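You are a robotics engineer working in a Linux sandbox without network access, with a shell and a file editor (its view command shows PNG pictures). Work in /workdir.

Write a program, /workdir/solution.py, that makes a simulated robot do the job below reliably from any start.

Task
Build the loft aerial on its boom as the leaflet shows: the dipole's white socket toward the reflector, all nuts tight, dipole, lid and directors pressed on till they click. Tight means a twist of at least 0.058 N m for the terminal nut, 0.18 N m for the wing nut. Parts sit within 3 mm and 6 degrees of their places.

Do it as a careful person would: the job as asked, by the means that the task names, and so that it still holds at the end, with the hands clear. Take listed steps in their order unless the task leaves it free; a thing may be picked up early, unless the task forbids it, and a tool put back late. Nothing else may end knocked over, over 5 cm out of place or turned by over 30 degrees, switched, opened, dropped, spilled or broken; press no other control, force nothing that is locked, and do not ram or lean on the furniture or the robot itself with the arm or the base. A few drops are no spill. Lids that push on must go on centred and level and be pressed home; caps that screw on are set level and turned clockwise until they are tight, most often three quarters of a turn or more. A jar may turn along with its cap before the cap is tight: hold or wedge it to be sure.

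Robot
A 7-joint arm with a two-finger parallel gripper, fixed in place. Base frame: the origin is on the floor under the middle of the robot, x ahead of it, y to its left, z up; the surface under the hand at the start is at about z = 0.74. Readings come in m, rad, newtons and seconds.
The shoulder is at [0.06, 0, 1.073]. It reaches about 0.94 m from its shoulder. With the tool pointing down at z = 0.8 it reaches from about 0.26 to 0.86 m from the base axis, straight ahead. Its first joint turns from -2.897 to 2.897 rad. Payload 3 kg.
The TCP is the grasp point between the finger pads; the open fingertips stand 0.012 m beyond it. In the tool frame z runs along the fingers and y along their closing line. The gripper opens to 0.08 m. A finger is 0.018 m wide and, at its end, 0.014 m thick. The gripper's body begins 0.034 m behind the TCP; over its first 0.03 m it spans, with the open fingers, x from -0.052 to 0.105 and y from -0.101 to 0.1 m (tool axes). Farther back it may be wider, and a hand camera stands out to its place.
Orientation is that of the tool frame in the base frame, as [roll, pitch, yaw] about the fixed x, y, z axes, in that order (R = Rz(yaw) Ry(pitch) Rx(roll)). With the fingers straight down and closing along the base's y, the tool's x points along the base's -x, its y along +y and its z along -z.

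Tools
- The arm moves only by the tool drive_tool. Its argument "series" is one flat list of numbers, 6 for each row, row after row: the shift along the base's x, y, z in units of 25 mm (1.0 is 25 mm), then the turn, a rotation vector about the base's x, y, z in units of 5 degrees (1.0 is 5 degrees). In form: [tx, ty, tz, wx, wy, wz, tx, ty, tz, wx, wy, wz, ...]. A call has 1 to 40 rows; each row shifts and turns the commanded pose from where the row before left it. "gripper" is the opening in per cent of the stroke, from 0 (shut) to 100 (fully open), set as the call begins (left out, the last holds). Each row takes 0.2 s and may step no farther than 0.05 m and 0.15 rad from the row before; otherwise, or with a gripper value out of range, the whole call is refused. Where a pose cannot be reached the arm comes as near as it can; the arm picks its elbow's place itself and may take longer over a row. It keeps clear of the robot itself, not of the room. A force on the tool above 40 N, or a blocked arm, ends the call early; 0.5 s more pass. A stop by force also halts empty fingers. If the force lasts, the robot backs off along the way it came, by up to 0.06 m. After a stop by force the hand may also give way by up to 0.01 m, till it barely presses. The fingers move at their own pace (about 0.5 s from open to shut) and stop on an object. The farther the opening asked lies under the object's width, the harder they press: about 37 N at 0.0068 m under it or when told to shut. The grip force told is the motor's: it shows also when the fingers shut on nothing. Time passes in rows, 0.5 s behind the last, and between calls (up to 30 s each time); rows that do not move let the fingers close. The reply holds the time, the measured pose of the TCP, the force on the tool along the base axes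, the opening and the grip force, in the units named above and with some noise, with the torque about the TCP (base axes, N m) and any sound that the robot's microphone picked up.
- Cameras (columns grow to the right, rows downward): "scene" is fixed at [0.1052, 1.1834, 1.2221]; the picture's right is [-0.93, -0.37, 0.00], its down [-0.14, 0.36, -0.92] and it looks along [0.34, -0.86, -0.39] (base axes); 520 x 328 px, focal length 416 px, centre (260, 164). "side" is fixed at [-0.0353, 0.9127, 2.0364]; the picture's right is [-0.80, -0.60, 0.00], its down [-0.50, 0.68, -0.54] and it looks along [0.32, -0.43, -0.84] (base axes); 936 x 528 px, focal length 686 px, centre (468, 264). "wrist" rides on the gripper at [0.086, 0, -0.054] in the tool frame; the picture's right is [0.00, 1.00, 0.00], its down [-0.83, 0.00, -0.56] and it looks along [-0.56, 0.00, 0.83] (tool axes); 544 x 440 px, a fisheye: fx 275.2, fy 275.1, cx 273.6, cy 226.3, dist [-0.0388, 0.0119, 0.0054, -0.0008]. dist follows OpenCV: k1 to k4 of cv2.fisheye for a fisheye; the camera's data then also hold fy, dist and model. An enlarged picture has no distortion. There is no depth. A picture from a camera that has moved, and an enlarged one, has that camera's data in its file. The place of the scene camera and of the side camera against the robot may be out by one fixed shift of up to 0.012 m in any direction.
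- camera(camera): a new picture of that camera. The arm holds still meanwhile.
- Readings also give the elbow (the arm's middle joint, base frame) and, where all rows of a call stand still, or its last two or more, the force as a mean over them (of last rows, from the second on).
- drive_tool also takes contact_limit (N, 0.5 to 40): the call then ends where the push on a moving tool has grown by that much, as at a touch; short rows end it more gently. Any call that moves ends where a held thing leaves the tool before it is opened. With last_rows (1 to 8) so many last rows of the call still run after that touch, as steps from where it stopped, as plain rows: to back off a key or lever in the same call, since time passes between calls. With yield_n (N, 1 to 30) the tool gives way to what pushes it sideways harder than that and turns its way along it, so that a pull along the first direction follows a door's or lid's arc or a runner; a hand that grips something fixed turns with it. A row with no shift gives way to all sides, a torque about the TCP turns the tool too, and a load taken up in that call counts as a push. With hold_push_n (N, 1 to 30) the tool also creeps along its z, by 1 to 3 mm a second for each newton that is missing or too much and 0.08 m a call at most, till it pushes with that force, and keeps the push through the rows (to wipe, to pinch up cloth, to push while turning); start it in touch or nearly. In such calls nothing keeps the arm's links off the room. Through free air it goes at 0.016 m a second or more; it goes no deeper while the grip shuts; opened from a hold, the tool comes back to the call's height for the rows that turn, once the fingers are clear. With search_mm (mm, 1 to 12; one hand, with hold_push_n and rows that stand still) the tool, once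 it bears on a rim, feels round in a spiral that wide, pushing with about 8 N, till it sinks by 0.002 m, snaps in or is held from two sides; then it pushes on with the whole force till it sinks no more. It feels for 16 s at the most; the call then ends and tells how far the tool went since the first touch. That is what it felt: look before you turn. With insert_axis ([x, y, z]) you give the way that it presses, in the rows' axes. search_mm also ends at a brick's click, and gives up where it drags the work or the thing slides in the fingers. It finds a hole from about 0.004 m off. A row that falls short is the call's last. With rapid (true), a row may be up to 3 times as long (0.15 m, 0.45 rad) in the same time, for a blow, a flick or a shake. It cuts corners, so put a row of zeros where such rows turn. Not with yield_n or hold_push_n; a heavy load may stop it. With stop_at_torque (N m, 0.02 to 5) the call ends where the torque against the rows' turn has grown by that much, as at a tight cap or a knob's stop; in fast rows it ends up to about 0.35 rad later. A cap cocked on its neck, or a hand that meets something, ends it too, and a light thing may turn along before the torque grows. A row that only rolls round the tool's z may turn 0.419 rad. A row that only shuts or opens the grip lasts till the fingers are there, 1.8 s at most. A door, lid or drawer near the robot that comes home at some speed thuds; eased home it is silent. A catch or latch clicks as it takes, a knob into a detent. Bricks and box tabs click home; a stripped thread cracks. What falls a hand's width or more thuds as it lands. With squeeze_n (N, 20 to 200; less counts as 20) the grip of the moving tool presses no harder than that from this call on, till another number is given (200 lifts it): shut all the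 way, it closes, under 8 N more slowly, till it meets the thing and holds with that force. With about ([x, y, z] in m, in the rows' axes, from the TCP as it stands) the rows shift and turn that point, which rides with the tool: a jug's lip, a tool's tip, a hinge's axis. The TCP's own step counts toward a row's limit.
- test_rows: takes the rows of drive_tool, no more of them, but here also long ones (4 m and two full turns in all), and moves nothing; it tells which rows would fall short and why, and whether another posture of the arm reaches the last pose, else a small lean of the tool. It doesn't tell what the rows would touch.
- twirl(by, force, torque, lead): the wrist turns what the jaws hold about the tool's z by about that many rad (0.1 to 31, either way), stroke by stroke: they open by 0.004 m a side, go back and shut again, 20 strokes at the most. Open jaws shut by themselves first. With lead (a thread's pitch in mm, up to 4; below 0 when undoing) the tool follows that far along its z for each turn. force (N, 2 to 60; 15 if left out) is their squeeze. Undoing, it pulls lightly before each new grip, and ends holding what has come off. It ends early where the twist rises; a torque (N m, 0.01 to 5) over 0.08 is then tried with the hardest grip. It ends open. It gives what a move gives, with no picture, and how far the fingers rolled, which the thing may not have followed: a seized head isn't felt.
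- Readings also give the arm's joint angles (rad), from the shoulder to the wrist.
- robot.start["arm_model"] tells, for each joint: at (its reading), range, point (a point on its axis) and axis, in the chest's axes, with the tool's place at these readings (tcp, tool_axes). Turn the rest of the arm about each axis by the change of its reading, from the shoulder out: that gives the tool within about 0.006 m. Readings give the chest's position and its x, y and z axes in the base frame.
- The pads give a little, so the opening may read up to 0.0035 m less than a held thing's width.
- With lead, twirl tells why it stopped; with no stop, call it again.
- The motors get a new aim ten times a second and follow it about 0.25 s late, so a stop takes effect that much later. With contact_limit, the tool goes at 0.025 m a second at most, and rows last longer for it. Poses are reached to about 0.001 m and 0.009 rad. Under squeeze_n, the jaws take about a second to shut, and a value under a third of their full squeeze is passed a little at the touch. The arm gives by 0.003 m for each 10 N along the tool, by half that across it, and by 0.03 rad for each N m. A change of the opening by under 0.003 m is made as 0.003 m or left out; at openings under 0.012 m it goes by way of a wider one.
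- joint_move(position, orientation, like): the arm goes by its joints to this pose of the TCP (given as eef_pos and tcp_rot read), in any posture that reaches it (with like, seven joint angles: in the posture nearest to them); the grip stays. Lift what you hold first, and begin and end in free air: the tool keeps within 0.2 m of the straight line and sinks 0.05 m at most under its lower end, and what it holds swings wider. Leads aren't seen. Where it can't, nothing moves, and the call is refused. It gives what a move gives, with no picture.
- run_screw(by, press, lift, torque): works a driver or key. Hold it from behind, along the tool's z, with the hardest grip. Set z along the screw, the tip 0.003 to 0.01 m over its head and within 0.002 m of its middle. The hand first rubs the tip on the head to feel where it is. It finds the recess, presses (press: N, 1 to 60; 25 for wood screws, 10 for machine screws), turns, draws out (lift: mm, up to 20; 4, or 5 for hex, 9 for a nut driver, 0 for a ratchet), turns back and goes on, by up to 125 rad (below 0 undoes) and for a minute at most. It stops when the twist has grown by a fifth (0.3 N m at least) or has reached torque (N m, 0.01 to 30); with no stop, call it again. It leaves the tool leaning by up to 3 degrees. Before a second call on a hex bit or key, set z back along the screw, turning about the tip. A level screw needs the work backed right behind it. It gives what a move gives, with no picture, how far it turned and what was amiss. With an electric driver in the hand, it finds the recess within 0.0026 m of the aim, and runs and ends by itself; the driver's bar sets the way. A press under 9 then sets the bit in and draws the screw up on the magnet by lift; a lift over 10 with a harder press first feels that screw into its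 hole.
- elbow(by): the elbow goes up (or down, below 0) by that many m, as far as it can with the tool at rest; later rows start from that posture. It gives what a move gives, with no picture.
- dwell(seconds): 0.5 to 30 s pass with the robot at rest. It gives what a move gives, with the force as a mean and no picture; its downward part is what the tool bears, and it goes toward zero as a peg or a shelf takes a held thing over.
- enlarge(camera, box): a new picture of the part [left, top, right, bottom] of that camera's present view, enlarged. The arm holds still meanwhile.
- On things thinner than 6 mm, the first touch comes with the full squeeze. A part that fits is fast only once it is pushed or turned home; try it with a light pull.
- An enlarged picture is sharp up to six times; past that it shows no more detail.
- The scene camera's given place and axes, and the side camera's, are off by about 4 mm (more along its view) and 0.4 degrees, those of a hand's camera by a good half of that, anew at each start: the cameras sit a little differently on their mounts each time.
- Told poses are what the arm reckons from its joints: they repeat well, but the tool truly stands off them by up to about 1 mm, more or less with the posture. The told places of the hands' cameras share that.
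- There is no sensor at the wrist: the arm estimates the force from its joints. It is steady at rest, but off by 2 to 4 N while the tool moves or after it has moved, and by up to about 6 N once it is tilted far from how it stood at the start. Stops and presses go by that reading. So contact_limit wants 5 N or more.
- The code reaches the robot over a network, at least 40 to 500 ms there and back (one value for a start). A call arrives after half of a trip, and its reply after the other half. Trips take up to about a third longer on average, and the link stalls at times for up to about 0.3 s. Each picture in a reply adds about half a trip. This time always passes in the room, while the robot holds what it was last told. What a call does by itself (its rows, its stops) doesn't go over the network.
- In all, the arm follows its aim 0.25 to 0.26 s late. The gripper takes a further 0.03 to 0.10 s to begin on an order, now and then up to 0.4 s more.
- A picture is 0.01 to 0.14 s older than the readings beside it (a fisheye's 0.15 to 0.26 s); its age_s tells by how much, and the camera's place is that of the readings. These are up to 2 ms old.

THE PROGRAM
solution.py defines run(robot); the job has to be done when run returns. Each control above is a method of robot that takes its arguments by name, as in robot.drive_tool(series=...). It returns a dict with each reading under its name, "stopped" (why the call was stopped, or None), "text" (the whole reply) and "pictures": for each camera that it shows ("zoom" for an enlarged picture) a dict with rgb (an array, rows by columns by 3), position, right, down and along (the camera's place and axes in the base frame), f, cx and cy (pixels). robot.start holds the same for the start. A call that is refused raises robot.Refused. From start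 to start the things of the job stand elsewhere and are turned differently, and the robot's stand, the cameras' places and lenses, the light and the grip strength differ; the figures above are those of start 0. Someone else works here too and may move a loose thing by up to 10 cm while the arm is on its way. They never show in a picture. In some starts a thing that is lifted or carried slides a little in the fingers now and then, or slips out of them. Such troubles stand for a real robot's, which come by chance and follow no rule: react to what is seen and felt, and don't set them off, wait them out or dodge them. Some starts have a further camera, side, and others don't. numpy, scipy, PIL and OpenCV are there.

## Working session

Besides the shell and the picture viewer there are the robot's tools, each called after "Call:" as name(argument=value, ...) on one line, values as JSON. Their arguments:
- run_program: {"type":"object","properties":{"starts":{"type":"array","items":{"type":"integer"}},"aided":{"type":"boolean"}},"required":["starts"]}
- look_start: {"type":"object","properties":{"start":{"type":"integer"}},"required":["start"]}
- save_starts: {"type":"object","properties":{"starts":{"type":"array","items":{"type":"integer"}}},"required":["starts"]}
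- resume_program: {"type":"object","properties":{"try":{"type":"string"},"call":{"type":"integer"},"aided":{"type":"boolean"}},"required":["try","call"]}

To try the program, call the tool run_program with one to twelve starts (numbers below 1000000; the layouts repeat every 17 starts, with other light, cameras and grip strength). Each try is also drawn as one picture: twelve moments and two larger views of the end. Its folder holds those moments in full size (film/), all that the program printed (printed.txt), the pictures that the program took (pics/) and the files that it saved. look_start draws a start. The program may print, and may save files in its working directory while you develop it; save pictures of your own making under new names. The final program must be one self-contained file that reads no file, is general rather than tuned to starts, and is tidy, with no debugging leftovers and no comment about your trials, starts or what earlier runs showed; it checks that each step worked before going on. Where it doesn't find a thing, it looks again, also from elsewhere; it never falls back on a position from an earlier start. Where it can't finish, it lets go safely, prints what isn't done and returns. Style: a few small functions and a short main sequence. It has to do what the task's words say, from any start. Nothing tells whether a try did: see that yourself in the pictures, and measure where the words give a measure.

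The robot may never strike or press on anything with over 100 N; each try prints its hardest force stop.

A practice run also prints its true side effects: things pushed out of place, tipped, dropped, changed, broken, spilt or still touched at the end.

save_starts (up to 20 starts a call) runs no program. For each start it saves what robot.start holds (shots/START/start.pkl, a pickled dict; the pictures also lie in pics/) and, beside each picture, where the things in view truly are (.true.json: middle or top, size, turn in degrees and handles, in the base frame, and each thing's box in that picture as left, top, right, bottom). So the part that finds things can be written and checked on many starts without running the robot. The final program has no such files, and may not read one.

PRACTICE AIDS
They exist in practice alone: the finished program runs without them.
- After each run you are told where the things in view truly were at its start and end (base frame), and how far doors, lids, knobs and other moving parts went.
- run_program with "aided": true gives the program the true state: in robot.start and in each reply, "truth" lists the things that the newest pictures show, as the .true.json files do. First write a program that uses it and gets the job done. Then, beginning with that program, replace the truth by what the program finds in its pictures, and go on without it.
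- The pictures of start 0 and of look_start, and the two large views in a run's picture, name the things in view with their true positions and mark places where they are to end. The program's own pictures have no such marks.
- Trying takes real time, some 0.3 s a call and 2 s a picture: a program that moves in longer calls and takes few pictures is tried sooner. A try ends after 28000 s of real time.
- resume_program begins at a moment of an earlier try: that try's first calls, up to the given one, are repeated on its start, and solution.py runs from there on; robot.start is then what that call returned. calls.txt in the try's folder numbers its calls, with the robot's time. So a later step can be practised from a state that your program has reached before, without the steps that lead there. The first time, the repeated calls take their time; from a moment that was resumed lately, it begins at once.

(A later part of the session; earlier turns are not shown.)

View /workdir/tmp/m.png

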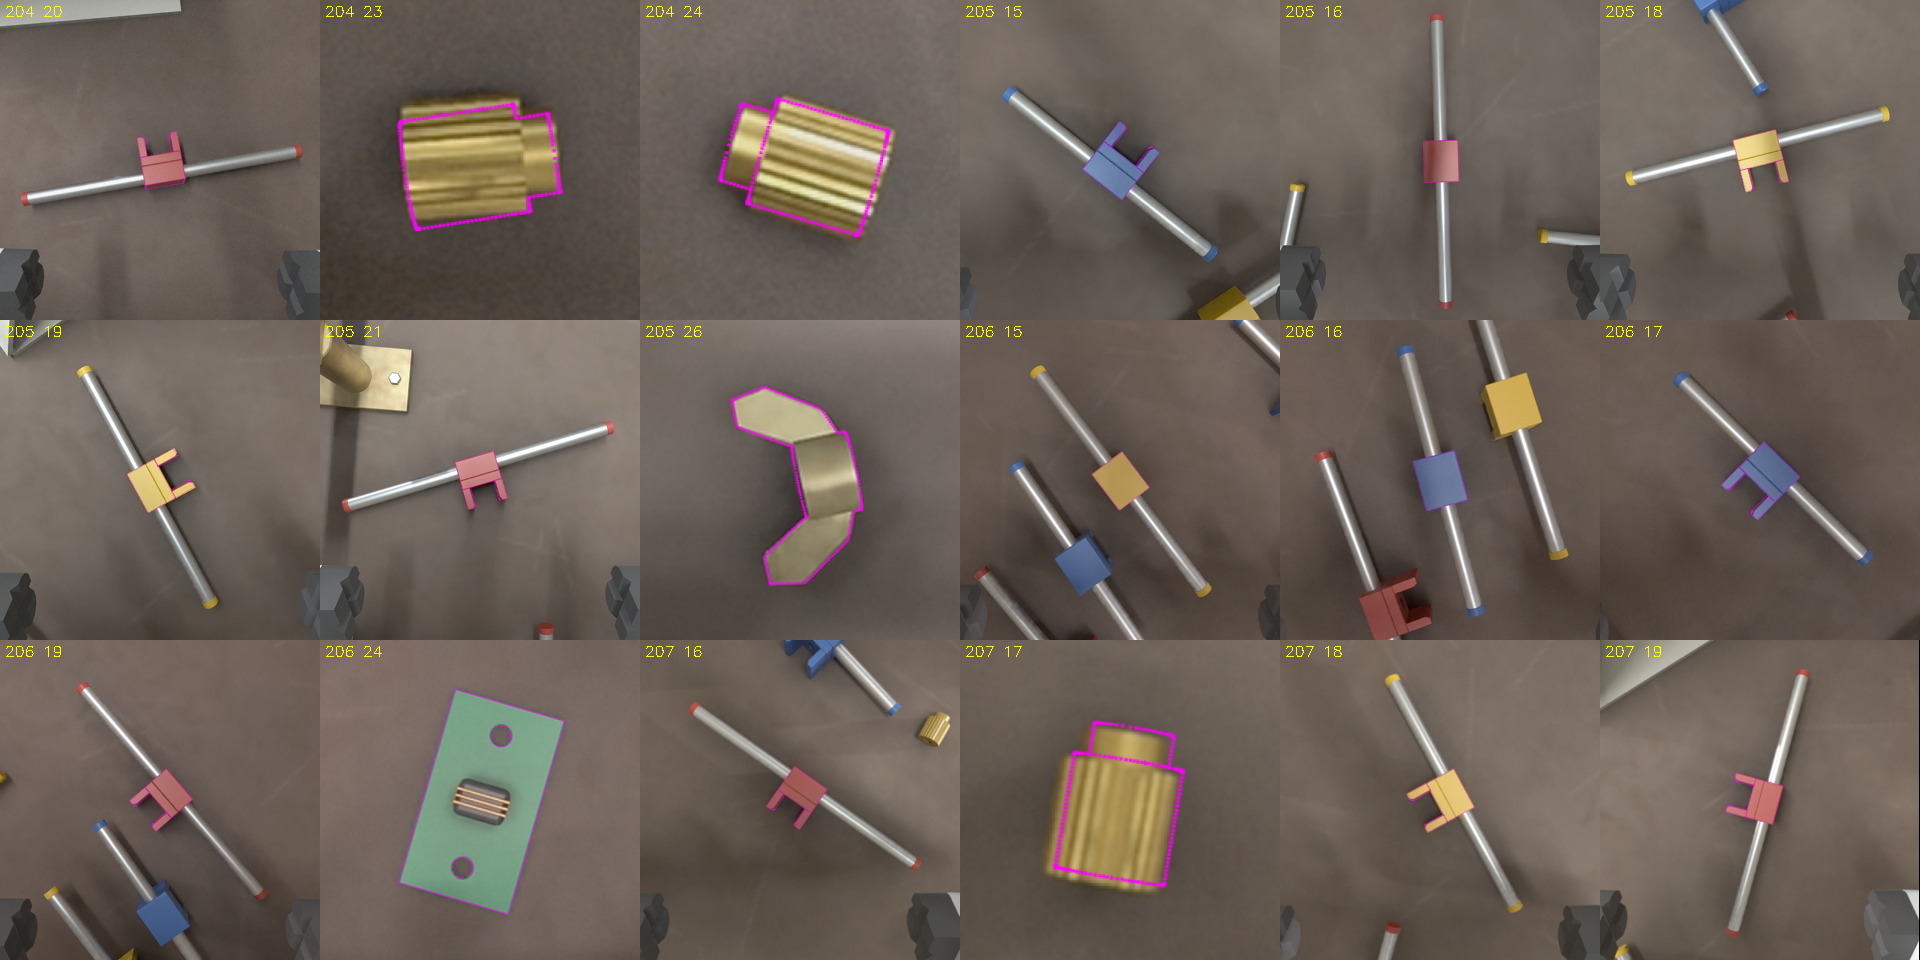

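```bash
cd /workdir; ls; wc -l src/* dev/*; cat src/a_geom.py src/b_models.py
```

```text
__pycache__
dev
pics
runs
shots
solution.py
src
start0
tmp
  152 src/a_geom.py
  132 src/b_models.py
  153 src/c_fit.py
  155 src/d_arm.py
   99 src/e_bench.py
  132 src/f_find.py
   47 dev/base.py
    3 dev/build.sh
   14 dev/cal0.py
   20 dev/cal1.py
   48 dev/cal2.py
   24 dev/cal3.py
   24 dev/cal4.py
   13 dev/cal5.py
   19 dev/cal6.py
   16 dev/cal7.py
   25 dev/col.py
   22 dev/e1.py
   28 dev/e2.py
   25 dev/e3.py
   12 dev/e4.py
   41 dev/e5.py
    8 dev/fing0.py
   15 dev/fing1.py
   14 dev/fing2.py
    8 dev/leaf.py
   34 dev/log.py
   18 dev/mont.py
   28 dev/ortho.py
   12 dev/recal.py
   26 dev/shapefit.py
   17 dev/t_boom.py
   20 dev/t_close.py
   11 dev/t_ik.py
   50 dev/tools.py
   11 dev/tri.py
    7 dev/v1.py
 1483 total
"""Builds the loft aerial on its boom, in the order of the leaflet.

Every part has a small solid model. Parts are found by their colours in pictures of the hand's
camera and measured by fitting the model's edges, on the table and again between the fingers.
Grasps are chosen by testing a model of hand and arm against the models of all that was found.
"""
import functools
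import itertools

import cv2
import numpy as np
from scipy.spatial import ConvexHull, cKDTree
from scipy.spatial.transform import Rotation

MM = 0.001
X, Y, Z = np.eye(3)


# ---------------------------------------------------------------- poses (4 x 4 matrices)

def shift(x=0.0, y=0.0, z=0.0):
    T = np.eye(4)
    T[:3, 3] = x, y, z
    return T


def turn(axis, degrees):
    T = np.eye(4)
    T[:3, :3] = Rotation.from_rotvec(np.radians(degrees) * np.asarray(axis, float)).as_matrix()
    return T


def nudge(step):
    """The pose given by a shift and a rotation vector."""
    T = shift(*step[:3])
    T[:3, :3] = Rotation.from_rotvec(step[3:6]).as_matrix()
    return T


def inv(T):
    out = np.eye(4)
    out[:3, :3] = T[:3, :3].T
    out[:3, 3] = -T[:3, :3].T @ T[:3, 3]
    return out


def apply(T, points):
    return np.asarray(points, float) @ T[:3, :3].T + T[:3, 3]


def rotvec(T):
    return Rotation.from_matrix(T[:3, :3]).as_rotvec()


def gap(A, B):
    """Distance (m) and angle (degrees) between two poses."""
    return np.linalg.norm(A[:3, 3] - B[:3, 3]), np.degrees(np.linalg.norm(rotvec(inv(A) @ B)))


def heading(v):
    return np.degrees(np.arctan2(v[1], v[0]))


def wrap(degrees):
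    return (degrees + 180) % 360 - 180


def pointing_down(point, yaw, lean=0.0):
    """A tool pose. At yaw 0 the camera is on the -x side; a positive lean lowers the camera."""
    return shift(*point) @ turn(Z, yaw) @ turn(Y, 180 - lean)


# ---------------------------------------------------------------- solid models

def box(x, y, z):
    return np.array(list(itertools.product(x, y, z)), float)


def rod(a, b, radius, sides=32):
    a, b = np.array(a, float), np.array(b, float)
    u = np.cross(b - a, X if abs((b - a)[0]) < 0.9 * np.linalg.norm(b - a) else Z)
    v = np.cross(b - a, u)
    angles = np.linspace(0, 2 * np.pi, sides, endpoint=False)[:, None]
    ring = np.cos(angles) * u / np.linalg.norm(u) + np.sin(angles) * v / np.linalg.norm(v)
    return np.vstack([a + radius * ring, b + radius * ring])


def post(x, y, z, radius):
    return rod((x, y, z[0]), (x, y, z[1]), radius)


def plate(outline, y):
    """A flat solid with this outline in x and z."""
    return np.array([(x, side, z) for x, z in outline for side in y], float)


class Shape:
    """A union of convex solids, each given as (colour, corner points in mm)."""

    def __init__(self, solids, spacing=1.0):
        self.colours = np.array([colour for colour, _ in solids])
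        self.solids = [points * MM for _, points in solids]
        self.corners = np.vstack(self.solids)
        self.low, self.high = self.corners.min(0), self.corners.max(0)
        hulls = [ConvexHull(points) for points in self.solids]
        planes = [np.unique(hull.equations.round(7), axis=0) for hull in hulls]
        self.planes = np.vstack(planes)
        self.first_plane = np.cumsum([0] + [len(p) for p in planes[:-1]])
        edges = [edge_points(hull, spacing * MM) for hull in hulls]
        self.points, self.tangents, self.face_a, self.face_b = np.vstack(edges).transpose(1, 0, 2)
        self.edge_colours = np.repeat(self.colours, [len(e) for e in edges])
        self.sharp = (self.face_a * self.face_b).sum(1) < 0.85
        surface = np.vstack([self.corners, self.points] + [face_points(hull, 2 * spacing * MM) for hull in hulls])
        self.cloud = surface[np.unique((surface / (3 * spacing * MM)).round(), axis=0, return_index=True)[1]]

    def clearance(self, points, most):
        """How far the nearest of the points stays outside, up to a most."""
        points = points[((points > self.low - most) & (points < self.high + most)).all(1)]
        heights = points @ self.planes[:, :3].T + self.planes[:, 3]
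        return np.maximum.reduceat(heights, self.first_plane, axis=1).min(initial=most)

    def hides(self, points, eye, margin=-0.05 * MM):
        """For each point, whether the shape lies between it and the eye."""
        near = (points @ self.planes[:, :3].T + self.planes[:, 3] - margin).astype(np.float32)
        slope = (self.planes[:, :3] @ eye + self.planes[:, 3] - margin).astype(np.float32) - near
        crossing = -near / np.where(slope == 0, 1e-12, slope)
        enter = np.maximum.reduceat(np.where(slope < 0, crossing, 0), self.first_plane, axis=1)
        leave = np.minimum.reduceat(np.where(slope >= 0, crossing, 1), self.first_plane, axis=1)
        return (np.maximum(enter, 0) < np.minimum(leave, 1)).any(1)


def edge_points(hull, spacing):
    """Points along a hull's edges, each with its tangent and the normals on both sides."""
    found, run = [], 0.0
    normals = hull.equations[:, :3]
    for i, neighbours in enumerate(hull.neighbors):
        for k, j in enumerate(neighbours):
            if j > i and normals[i] @ normals[j] < 0.99999:
                a, b = hull.points[np.delete(hull.simplices[i], k)]
                length = np.linalg.norm(b - a)
                run += length / spacing
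                count, run = int(run), run % 1
                found += [(a + (b - a) * (n + 0.5) / count, (b - a) / length, normals[i], normals[j])
                          for n in range(count)]
    return np.array(found).reshape(-1, 4, 3)


def face_points(hull, spacing):
    triangles = hull.points[hull.simplices]
    areas = np.linalg.norm(np.cross(triangles[:, 1] - triangles[:, 0], triangles[:, 2] - triangles[:, 0]), axis=1)
    triangles = np.repeat(triangles, (areas / spacing ** 2).astype(int), axis=0)
    return np.einsum("ni,nij->nj", np.random.default_rng(0).dirichlet(np.ones(3), len(triangles)), triangles)


# ---------------------------------------------------------------- the aerial, the leaflet and the hand (mm)

SIDES = (-1, 1)
LOOKS_LIKE = {"black": "light", "tube": "light", "yellow": "gold"}
TABLE_Z, BOOM_HEIGHT = 0.7404, 0.08
DIPOLE_X, TERMINAL_Y = 80, 19
DIRECTOR_X = (140, 190, 240, 290, 340, 390, 440)


def boom_shape():
    """Origin at the foot of the stud, x toward the directors."""
    solids = [("light", box((-58.5, 454.5), (-7.3, 7.3), (-14.8, 0))), ("light", post(0, 0, (-1, 10.5), 3))]
    solids += [("black", box(x, (-7.5, 7.5), (-15, 0.1))) for x in ((-61, -58.5), (454.5, 457))]
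    solids += [("light", post(x, 0, (-1, 4.3), 2.5)) for x in (DIPOLE_X,) + DIRECTOR_X]
    for x in (39.5, 364.5):
        solids += [("foot", box((x - 19.6, x + 19.6), (-34.6, 34.6), (-80, -75.6))),
                   ("foot", post(x, 0, (-76, -15), 11))]
    return Shape(solids, 1.5)


def reflector_shape():
    """Origin under the bracket's hole, where it rests on the boom."""
    solids = [("light", box((-43, 17), (-9.7, 9.7), (0, 2))), ("hole", post(0, 0, (1.9, 2.05), 3.9))]
    solids += [("mirror", box((-44.8, -42.8), (-120, 120), (z, z + 9.8))) for z in (20.2, 40.2)]
    solids += [("mirror", box((-44.8, -42.8), (-22, 22), (0, 50)))]
    for s in SIDES:
        solids += [("mirror", box((-43, 17), (7.8 * s, 9.7 * s), (-12, 1))),
                   ("light", box((-43, -17.3), (12 * s, 120 * s), (-40, -38.4)))]
        solids += [("mirror", box((-44.8, -42.8), (12 * s, 120 * s), (z, z + 9.8))) for z in (-40, -19.9, 0.1)]
        solids += [("mirror", box((-44.8, -42.8), (a * s, b * s), (-40, 50))) for a, b in ((9, 22), (111, 120))]
    return Shape(solids, 1.5)


def wing_nut_shape():
    wing = np.array([(6.4, 1.1), (11.5, 3.3), (17.1, 12), (16, 17.7), (11.5, 17.9), (6.4, 9.7)])
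    return Shape([("gold", post(0, 0, (0, 9.2), 6.9))]
                 + [("gold", plate(wing * (s, 1), (-1.5, 1.5))) for s in SIDES], 0.5)


def dipole_shape():
    """Origin where it rests on the boom; the socket points along -x."""
    solids = [("black", box((-23.8, 23.8), (-34.8, 34.8), (0, 12))),
              ("black", box((-21.7, 21.7), (-32.7, 32.7), (11, 15))), ("light", rod((-23, 0, 7), (-38, 0, 7), 5))]
    arc = [(16 * np.cos(a), 102 + 16 * np.sin(a)) for a in np.linspace(0, np.pi, 5)]
    for s in SIDES:
        solids += [("black", box((-20, 20), (7.8 * s, 11 * s), (-12, 1))),
                   ("gold", post(0, TERMINAL_Y * s, (14, 24), 2)),
                   ("tube", rod((16 * s, -102, 8), (16 * s, 102, 8), 4, sides=8))]
        solids += [("tube", rod((a[0], s * a[1], 8), (b[0], s * b[1], 8), 4, sides=8)) for a, b in zip(arc, arc[1:])]
    return Shape(solids, 1.0)


def board_shape():
    solids = [("green", box((-16, 16), (-28, 28), (0, 1.6))), ("coil", box((-7, 7), (-5, 5), (1, 13.6)))]
    return Shape(solids + [("hole", post(0, TERMINAL_Y * s, (1.5, 1.65), 2.85)) for s in SIDES], 0.7)


def terminal_nut_shape():
    return Shape([("gold", post(0, 0, (0, 5), 4.9)), ("gold", post(0, 0, (4, 18), 6.7))], 0.5)


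def lid_shape():
    return Shape([("light", box((-23.8, 23.8), (-34.8, 34.8), (0, 30)))], 1.0)


def director_shape(colour, length):
    """Origin where it rests on the boom; the rod lies along y."""
    solids = [(colour, box((-9.9, 9.9), (-11.9, 11.9), (0, 16.7)))]
    solids += [(colour, box((-9.9, 9.9), (7.9 * s, 11.9 * s), (-12, 0))) for s in SIDES]
    solids += [("tube", rod((0, 11 * s, 10.8), (0, s * length / 2, 10.8), 4, sides=8)) for s in SIDES]
    return Shape(solids, 0.8)


def leaflet_shape():
    """Origin in the middle of its lower edge; it leans back along x."""
    return Shape([("light", plate(((0, 0), (1, 4), (141, 265), (143, 264), (3, 0)), (-210, 210))),
                  ("prop", plate(((10, 0), (135, 240), (193, 0)), (-170, 170)))], 3.0)


def finger_shape():
    """What the camera sees of a finger, with its pad's face at y = 0."""
    return Shape([("pad", box((-8.65, 8.65), (-0.3, 9.1), (-7.5, 7.5))),
                  ("finger", box((-8.65, 8.65), (9.1, 14), (-7.5, 7.5))),
                  ("shank", np.vstack([box((-8.65, 8.65), (8, 15), (-7.5,)), box((-10, 10), (19, 33), (-27,))]))], 0.4)


@functools.lru_cache(maxsize=None)
def hand_shape(opening, seen=False):
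    """The room that the hand takes up, in the tool's frame, or just what of it the camera sees."""
    y, solids = opening / 2, [box((-21, 21), (-103, 103), (-50, -34))]
    for s in SIDES:
        solids += [box((-9, 9), (s * y, s * (y + 14)), (-7.5, 9 if seen else 12)),
                   np.vstack([box((-9, 9), (s * (y + 8), s * (y + 15)), (-7,)),
                              box((-10, 10), (s * (y + 8), s * (y + 28)), (-22, -34))])]
    if not seen:
        solids += [box((-32, 32), (-105, 105), (-115, -50)), box((-52, 52), (-90, 90), (-165, -115)),
                   plate(((94, -47), (115, -76), (95, -90), (73, -61)), (-16, 16)),
                   box((30, 90), (-8, 8), (-105, -68)), box((-53, -30), (-30, 30), (-90, -43))]
    return Shape([("hand", solid) for solid in solids], 5.0)


BOOM, LEAFLET, FINGER = boom_shape(), leaflet_shape(), finger_shape()


class Kind:
    """A kind of part. Its rests are the ways it can lie on a table, the first being upright; its
    twins are the turns about its own upright that leave it the same."""

    def __init__(self, name, shape, colour, tips=(), twins=(0, 180)):
        self.name, self.shape, self.colour = name, shape, colour
        self.twins = [turn(Z, angle) for angle in twins]
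        self.middle = (shape.low + shape.high) / 2
        self.radius = np.linalg.norm(shape.corners - self.middle, axis=1).max()
        self.rests = [self.resting(T) for T in (np.eye(4), *tips)]

    def resting(self, T):
        """The turned part with its middle over the origin and its lowest point at z = 0."""
        return shift(*-apply(T, self.middle)[:2], -apply(T, self.shape.corners)[:, 2].min()) @ T


REFLECTOR = Kind("reflector", reflector_shape(), "light", twins=(0,))
WING_NUT = Kind("wing nut", wing_nut_shape(), "gold", [turn(X, 90)])
DIPOLE = Kind("dipole", dipole_shape(), "light", twins=(0,))
BOARD = Kind("matching board", board_shape(), "green")
TERMINAL_NUT = Kind("terminal nut", terminal_nut_shape(), "gold", [turn(X, 90)], range(0, 360, 15))
LID = Kind("lid", lid_shape(), "light")
LONG, MEDIUM, SHORT = (Kind(f"{colour} director", director_shape(colour, length), LOOKS_LIKE.get(colour, colour), [turn(Y, 90)])
                       for colour, length in (("red", 170), ("yellow", 150), ("blue", 130)))
KINDS = (REFLECTOR, WING_NUT, DIPOLE, BOARD, TERMINAL_NUT, LID, LONG, MEDIUM, SHORT)
SHEET = Kind("leaflet", LEAFLET, "light", twins=(0,))
```

```bash
cd /workdir; cat src/c_fit.py src/d_arm.py
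```

```text
# ---------------------------------------------------------------- pictures

COLOURS = ("light", "gold", "red", "blue", "green")
VAGUE = ("tube", "coil", "prop", "shank", "hand")


def ramp(value, start, end):
    return np.clip((value - start) / (end - start), 0, 1)


def colour_maps(rgb, table_colour):
    """How much each pixel looks like each of COLOURS, judged by its hue against the table's."""
    red, green, blue = np.moveaxis(np.log(rgb + 8) - np.log(table_colour + 8), -1, 0)
    u, v = red - green, blue - green
    greyer, yellower = 0.62 * v - 0.79 * u, -0.62 * u - 0.79 * v
    light = ramp(greyer, 0.06, 0.13) * ramp(greyer, 0.36, 0.28) * ramp(np.abs(yellower), 0.12, 0.07)
    return np.dstack([light, ramp(yellower, 0.04, 0.11) * ramp(u, -0.26, -0.2), ramp(u, 0.12, 0.28) * ramp(v, -0.3, -0.2),
                      ramp(v, 0.2, 0.3), ramp(u, -0.25, -0.4) * ramp(v, 0.1, 0.03)]).astype(np.float32)


class View:
    """An enlarged (undistorted) picture of the hand's camera with the poses that go with it."""

    def __init__(self, picture, tool, opening, table_colour=None):
        self.rgb, self.tool, self.opening = picture["rgb"], tool, opening
        self.f, self.centre = picture["f"], np.array([picture["cx"], picture["cy"]]) - 0.5
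        self.camera = self.told = camera_pose(picture)
        self.smooth = cv2.GaussianBlur(self.rgb.astype(np.float32), (0, 0), 0.9)
        self.middle_colour = np.median(self.smooth[::4, ::4], axis=(0, 1))
        self.colours = colour_maps(self.smooth, self.middle_colour if table_colour is None else table_colour)
        self.layers = np.dstack([self.smooth, 100 * self.colours[..., COLOURS.index("gold")]])

    eye = property(lambda self: self.camera[:3, 3])

    def project(self, points):
        q = apply(inv(self.camera), points)
        return self.centre + self.f * q[..., :2] / np.maximum(q[..., 2:], 1e-3)

    def shows(self, pixels, border=3):
        return ((pixels > border) & (pixels < np.array(self.rgb.shape[1::-1]) - 1 - border)).all(-1)

    def fingers(self):
        return [(FINGER, self.tool @ turn(Z, a) @ shift(y=self.opening / 2)) for a in (0, 180)]

    def hand(self):
        return [(hand_shape(round(self.opening / MM), seen=True), self.tool)]

    def top_view(self, image, frame, cells):
        """An image of this view laid onto the plane z = 0 of a frame (rows y, columns x)."""
        grid = np.stack(np.meshgrid(cells, cells, [0.0]), -1)[:, :, 0]
        return cv2.remap(image, self.project(apply(frame, grid)).astype(np.float32), None, cv2.INTER_LINEAR)

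    def uncovered(self, things, margin=2):
        """1 where the picture shows none of the things, else 0."""
        mask = np.ones(self.rgb.shape[:2], np.float32)
        for shape, T in things:
            for solid in shape.solids:
                points = apply(T, solid)
                if apply(inv(self.camera), points)[:, 2].max() > 0.01:
                    fill(mask, self.project(points), 0)
        return cv2.erode(mask, np.ones((2 * margin + 1,) * 2))


def fill(image, pixels, value):
    cv2.fillConvexPoly(image, cv2.convexHull((np.clip(pixels, -3e4, 3e4) * 8).astype(np.int32)), value, shift=3)


def camera_pose(picture):
    T = shift(*picture["position"])
    T[:3, :3] = Rotation.from_matrix(np.column_stack([picture[k] for k in ("right", "down", "along")])).as_matrix()
    return T


# ---------------------------------------------------------------- fitting models to a picture's edges

def outline(view, shape, T, blockers, limit=500):
    """Indices of the shape's edge points that the view shows. Of brass only the rim counts."""
    eye = apply(inv(T), view.eye)
    sight = eye - shape.points
    front_a, front_b = (shape.face_a * sight).sum(1) > 0, (shape.face_b * sight).sum(1) > 0
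    crease = shape.sharp & front_a & (shape.edge_colours != "gold")
    index = np.flatnonzero(((front_a != front_b) | crease) & ~np.isin(shape.edge_colours, VAGUE))
    index = index[view.shows(view.project(apply(T, shape.points[index])))]
    index = index[::len(index) // (2 * limit) + 1]
    index = index[~shape.hides(shape.points[index], eye)]
    for other, pose in blockers:
        local = apply(inv(pose) @ T, shape.points[index])
        index = index[~other.hides(local, apply(inv(pose), view.eye), 0.5 * MM)]
    return index


class Edges:
    """The steps in brightness or colour found across each visible model edge, within a reach."""

    def __init__(self, view, shape, T, blockers, reach):
        index = outline(view, shape, T, blockers)
        self.points = shape.points[index]
        self.pixels = view.project(apply(T, self.points))
        along = view.project(apply(T, self.points + 0.1 * MM * shape.tangents[index])) - self.pixels
        along /= np.linalg.norm(along, axis=1, keepdims=True) + 1e-9
        self.normals = along[:, ::-1] * (1, -1)
        self.offsets = self.strengths = np.zeros((0, 1))
        if len(index):
            layers = np.where(shape.edge_colours[index, None, None] == "gold", (0, 0, 0, 1), (1, 1, 1, 0))
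            self.search(view, along, np.arange(-int(reach) - 2, int(reach) + 3), layers)

    def search(self, view, along, steps, layers):
        line = self.pixels[:, None] + steps[:, None] * self.normals[:, None]
        profile = layers * sum(cv2.remap(view.layers, (line + k * along[:, None]).astype(np.float32), None,
                                         cv2.INTER_LINEAR, borderMode=cv2.BORDER_REPLICATE) for k in (-2, 0, 2)) / 3
        slope = np.linalg.norm(profile[:, 2:] - profile[:, :-2], axis=2)
        before, here, after = slope[:, :-2], slope[:, 1:-1], slope[:, 2:]
        peak = (here > before) & (here >= after)
        self.offsets = steps[2:-2] + peak * 0.5 * (after - before) / (np.abs(2 * here - before - after) + 1e-6)
        contrast = (here / (profile[:, 2:-2].sum(2) / 3 + np.where(layers[..., 3], 150, 40))) ** 2
        self.strengths = peak * contrast / (contrast + 0.15 ** 2)

    def misfit(self, view, T):
        return ((view.project(apply(T, self.points)) - self.pixels) * self.normals).sum(1)

    def match(self, misfit, width):
        """The way to the likeliest step from each edge point, and how far to trust it."""
        way = self.offsets - misfit[:, None]
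        weight = self.strengths * np.exp(-0.5 * (way / width) ** 2)
        total = weight.sum(1)
        return (weight * way).sum(1) / (total + 1e-9), total / (total + 0.25)


def fit(scene, spread, widths=(8, 4, 2, 1.2), start=0.0):
    """Finds the parameters for which scene(parameters), a list of (view, shape, pose, blockers),
    lies best on the pictures' edges. Returns them with the share of edge points that found one."""
    spread = np.asarray(spread, float)
    values = np.zeros(len(spread)) + start
    for width in widths:
        edges = [Edges(*item, 3 * width) for item in scene(values)]

        def misfits(at):
            return [e.misfit(view, T) for e, (view, _, T, _) in zip(edges, scene(at))]

        here = np.concatenate(misfits(values))
        if len(here) < 10:
            return values, 0.0
        slopes = np.column_stack([(np.concatenate(misfits(values + 0.01 * step)) - here) / 0.01
                                  for step in np.diag(spread)])
        for _ in range(6):
            way, trust = np.hstack([e.match(m, width) for e, m in zip(edges, misfits(values))])
            weighted = slopes.T * trust / (3 * width) ** 2
            values = values + spread * np.linalg.solve(weighted @ slopes + np.eye(len(spread)),
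                                                       weighted @ way - values / spread)
    misfits(values)
    return values, float(np.mean(trust > 0.4))


# ---------------------------------------------------------------- the arm

class Kinematics:
    """Works on many postures at once; poses are in the base frame."""

    def __init__(self, start):
        model = start["arm_model"]
        chest = np.array(start["chest position"])
        self.at, self.axes = np.array(model["at"]), np.array(model["axis"])
        self.axes /= np.linalg.norm(self.axes, axis=1, keepdims=True)
        self.low, self.high = np.array(model["range"]).T
        self.points = np.array(model["point"]) + chest
        self.tool = told_pose(start)
        self.cross = np.cross(np.eye(3), self.axes[:, None])

    def forward(self, q):
        """Tool poses, and each joint's axis and a point on it."""
        R, p, axes, points = np.tile(np.eye(3), (len(q), 1, 1)), np.zeros((len(q), 3)), [], []
        for angle, axis, point, K in zip((q - self.at).T[:, :, None, None], self.axes, self.points, self.cross):
            axes.append(R @ axis)
            points.append(R @ point + p)
            R = R @ (np.eye(3) + np.sin(angle) * K + (1 - np.cos(angle)) * (K @ K))
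            p = points[-1] - R @ point
        T = np.tile(np.eye(4), (len(q), 1, 1))
        T[:, :3, :3], T[:, :3, 3] = R, p
        return T @ self.tool, np.stack(axes, 1), np.stack(points, 1)

    def solve(self, goals, q, steps, ease=0.0):
        """Moves postures q toward the goals by least joint motion, as the arm itself does; with
        ease, also toward an upright elbow and the middle of the ranges. Tells which arrived."""
        q = np.array(q, float)
        for step in range(steps + 1):
            T, axes, points = self.forward(q)
            spin = Rotation.from_matrix(goals[:, :3, :3] @ T[:, :3, :3].transpose(0, 2, 1)).as_rotvec()
            error = np.hstack([goals[:, :3, 3] - T[:, :3, 3], 0.3 * spin])
            if step == steps:
                return q, np.linalg.norm(error, axis=1) < 1.5 * MM
            J = np.concatenate([np.cross(axes, T[:, None, :3, 3] - points), 0.3 * axes], 2)
            drift = -ease * (step < steps - 5) * self.strain_slope(q)
            wanted = error - np.einsum("nji,nj->ni", J, drift)
            move = J @ np.linalg.solve(J.transpose(0, 2, 1) @ J + 1e-4 * np.eye(6), wanted[:, :, None])
            move = move[:, :, 0] + drift
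            q += move / np.maximum(1, np.abs(move).max(1, keepdims=True) / 0.4)
            q = np.clip(q, self.low + 0.03, self.high - 0.03)

    def strain(self, q):
        """Grows toward the joints' limits, a stretched elbow and a straight wrist."""
        near_limit = np.maximum(0, 1 - np.minimum(q - self.low, self.high - q) / 0.4).sum(1)
        return 3 * near_limit + 3 * np.maximum(0, 1 - q[:, 3]) + 3 * np.maximum(0, 0.4 - q[:, 5])

    def strain_slope(self, q):
        spent = (2 * q - self.low - self.high) / (self.high - self.low)
        return 2 * spent ** 7 + q * (0, 0, 0.6, 0, 0.1, 0, 0)

    def postures(self, goals):
        """An easy posture for each goal, and whether it reaches it."""
        bearing = np.arctan2(goals[:, 1, 3], goals[:, 0, 3] - self.points[0, 0])
        q = np.outer(bearing, np.eye(7)[0]) + (0, 0.3, 0, 2.0, 0, 0.9, 0)
        q[:, 6] = bearing - np.arctan2(-goals[:, 0, 1], goals[:, 1, 1])
        middle = (self.low[6] + self.high[6]) / 2
        q[:, 6] = np.clip((q[:, 6] - middle + np.pi) % (2 * np.pi) - np.pi + middle, self.low[6], self.high[6])
        return self.solve(goals, q, 30, ease=0.3)


def told_pose(reading):
    T = shift(*reading["eef_pos"])
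    T[:3, :3] = Rotation.from_euler("xyz", reading["tcp_rot"]).as_matrix()
    return T


def between(A, B, step=0.04, degrees=7.0):
    """Poses on the straight way from A (left out) to B."""
    distance, angle = gap(A, B)
    count = int(max(1, np.ceil(distance / step), np.ceil(angle / degrees)))
    way = np.r_[B[:3, 3] - A[:3, 3], rotvec(B @ inv(A))]
    return [shift(*(A[:3, 3] + k * way[:3])) @ nudge(np.r_[0, 0, 0, k * way[3:]]) @ shift(*-A[:3, 3]) @ A
            for k in np.arange(1, count + 1) / count]


class Arm:
    """The robot's calls in terms of poses."""

    def __init__(self, robot):
        self.robot, self.reading = robot, robot.start
        self.kinematics = Kinematics(robot.start)
        self.aim = self.tool
        self.lens = robot.start["pictures"]["wrist"]
        self.told_mount = inv(self.tool) @ camera_pose(self.lens)
        self.correction, self.table_colour = np.eye(4), None

    tool = property(lambda self: told_pose(self.reading))
    joints = property(lambda self: np.array(self.reading["joint angles"]))
    opening = property(lambda self: self.reading["gripper_width"])
    mount = property(lambda self: self.told_mount @ self.correction)

    def call(self, name, **arguments):
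        self.reading = getattr(self.robot, name)(**arguments)
        self.aim = self.tool
        return self.reading

    def drive(self, poses, rest=0, **options):
        """Runs rows through the poses, then rows that stand still. True if nothing stopped it."""
        poses = [self.aim] + list(poses)
        rows = [np.r_[(b - a)[:3, 3] / 0.025, np.degrees(rotvec(b @ inv(a))) / 5] for a, b in zip(poses, poses[1:])]
        rows += [np.zeros(6)] * rest
        for first in range(0, len(rows), 40):
            reading = self.call("drive_tool", series=np.ravel(rows[first:first + 40]).tolist(), **options)
            if reading["stopped"] or "out of reach" in reading["text"]:
                return False
        if gap(self.tool, poses[-1])[0] < 1.5 * MM:
            self.aim = poses[-1]
        return True

    def move(self, *goals, step=0.04, degrees=7.0, **options):
        stops = (self.aim,) + goals
        return self.drive([T for a, b in zip(stops, stops[1:]) for T in between(a, b, step, degrees)], **options)

    def settle(self, goal, within=0.35 * MM):
        """Goes to a nearby pose and trims away what the joints' coarse steps leave over."""
        self.move(goal, step=0.01, rest=1)
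        for _ in range(3):
            error = goal[:3, 3] - self.tool[:3, 3]
            if np.linalg.norm(error[:2]) < within and abs(error[2]) < 2 * within:
                break
            self.move(shift(*0.7 * error) @ self.aim, rest=1)
            self.aim = goal

    def grip(self, opening, **options):
        self.drive([], rest=4, gripper=float(np.clip(opening / 0.08 * 100, 0, 100)), **options)

    def swing(self, goal, posture):
        """Goes by the joints, to the posture nearest to the one given."""
        self.call("joint_move", position=goal[:3, 3].tolist(), like=posture.tolist(),
                  orientation=Rotation.from_matrix(goal[:3, :3]).as_euler("xyz").tolist())

    def picture(self, box):
        zoom = self.robot.enlarge(camera="wrist", box=[int(v) for v in box])["pictures"]["zoom"]
        view = View(zoom, camera_pose(zoom) @ inv(self.told_mount), self.opening, self.table_colour)
        view.camera = view.told @ self.correction
        return view

    def look(self, points, margin=0.01):
        """An enlarged picture that takes in the points."""
        q = apply(inv(self.tool @ self.mount), np.atleast_2d(points))
        off_axis = np.hypot(q[:, 0], q[:, 1]) + 1e-9
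        angle = np.arctan2(off_axis, q[:, 2])
        radius = self.lens["f"] * angle * np.polyval(np.r_[self.lens["dist"][::-1], 1], angle ** 2)
        pixels = q[:, :2] * (radius / off_axis)[:, None] + (self.lens["cx"], self.lens["cy"])
        low, high = pixels.min(0), pixels.max(0)
        half = np.maximum((high - low) / 2 + margin * self.lens["f"] / np.linalg.norm(q, axis=1).mean(), 40)
        size = np.array(self.lens["rgb"].shape[1::-1])
        middle = np.clip((low + high) / 2, 80, size - 80)
        return self.picture(np.r_[np.maximum(middle - half, 30), np.minimum(middle + half, size - 30)])
```

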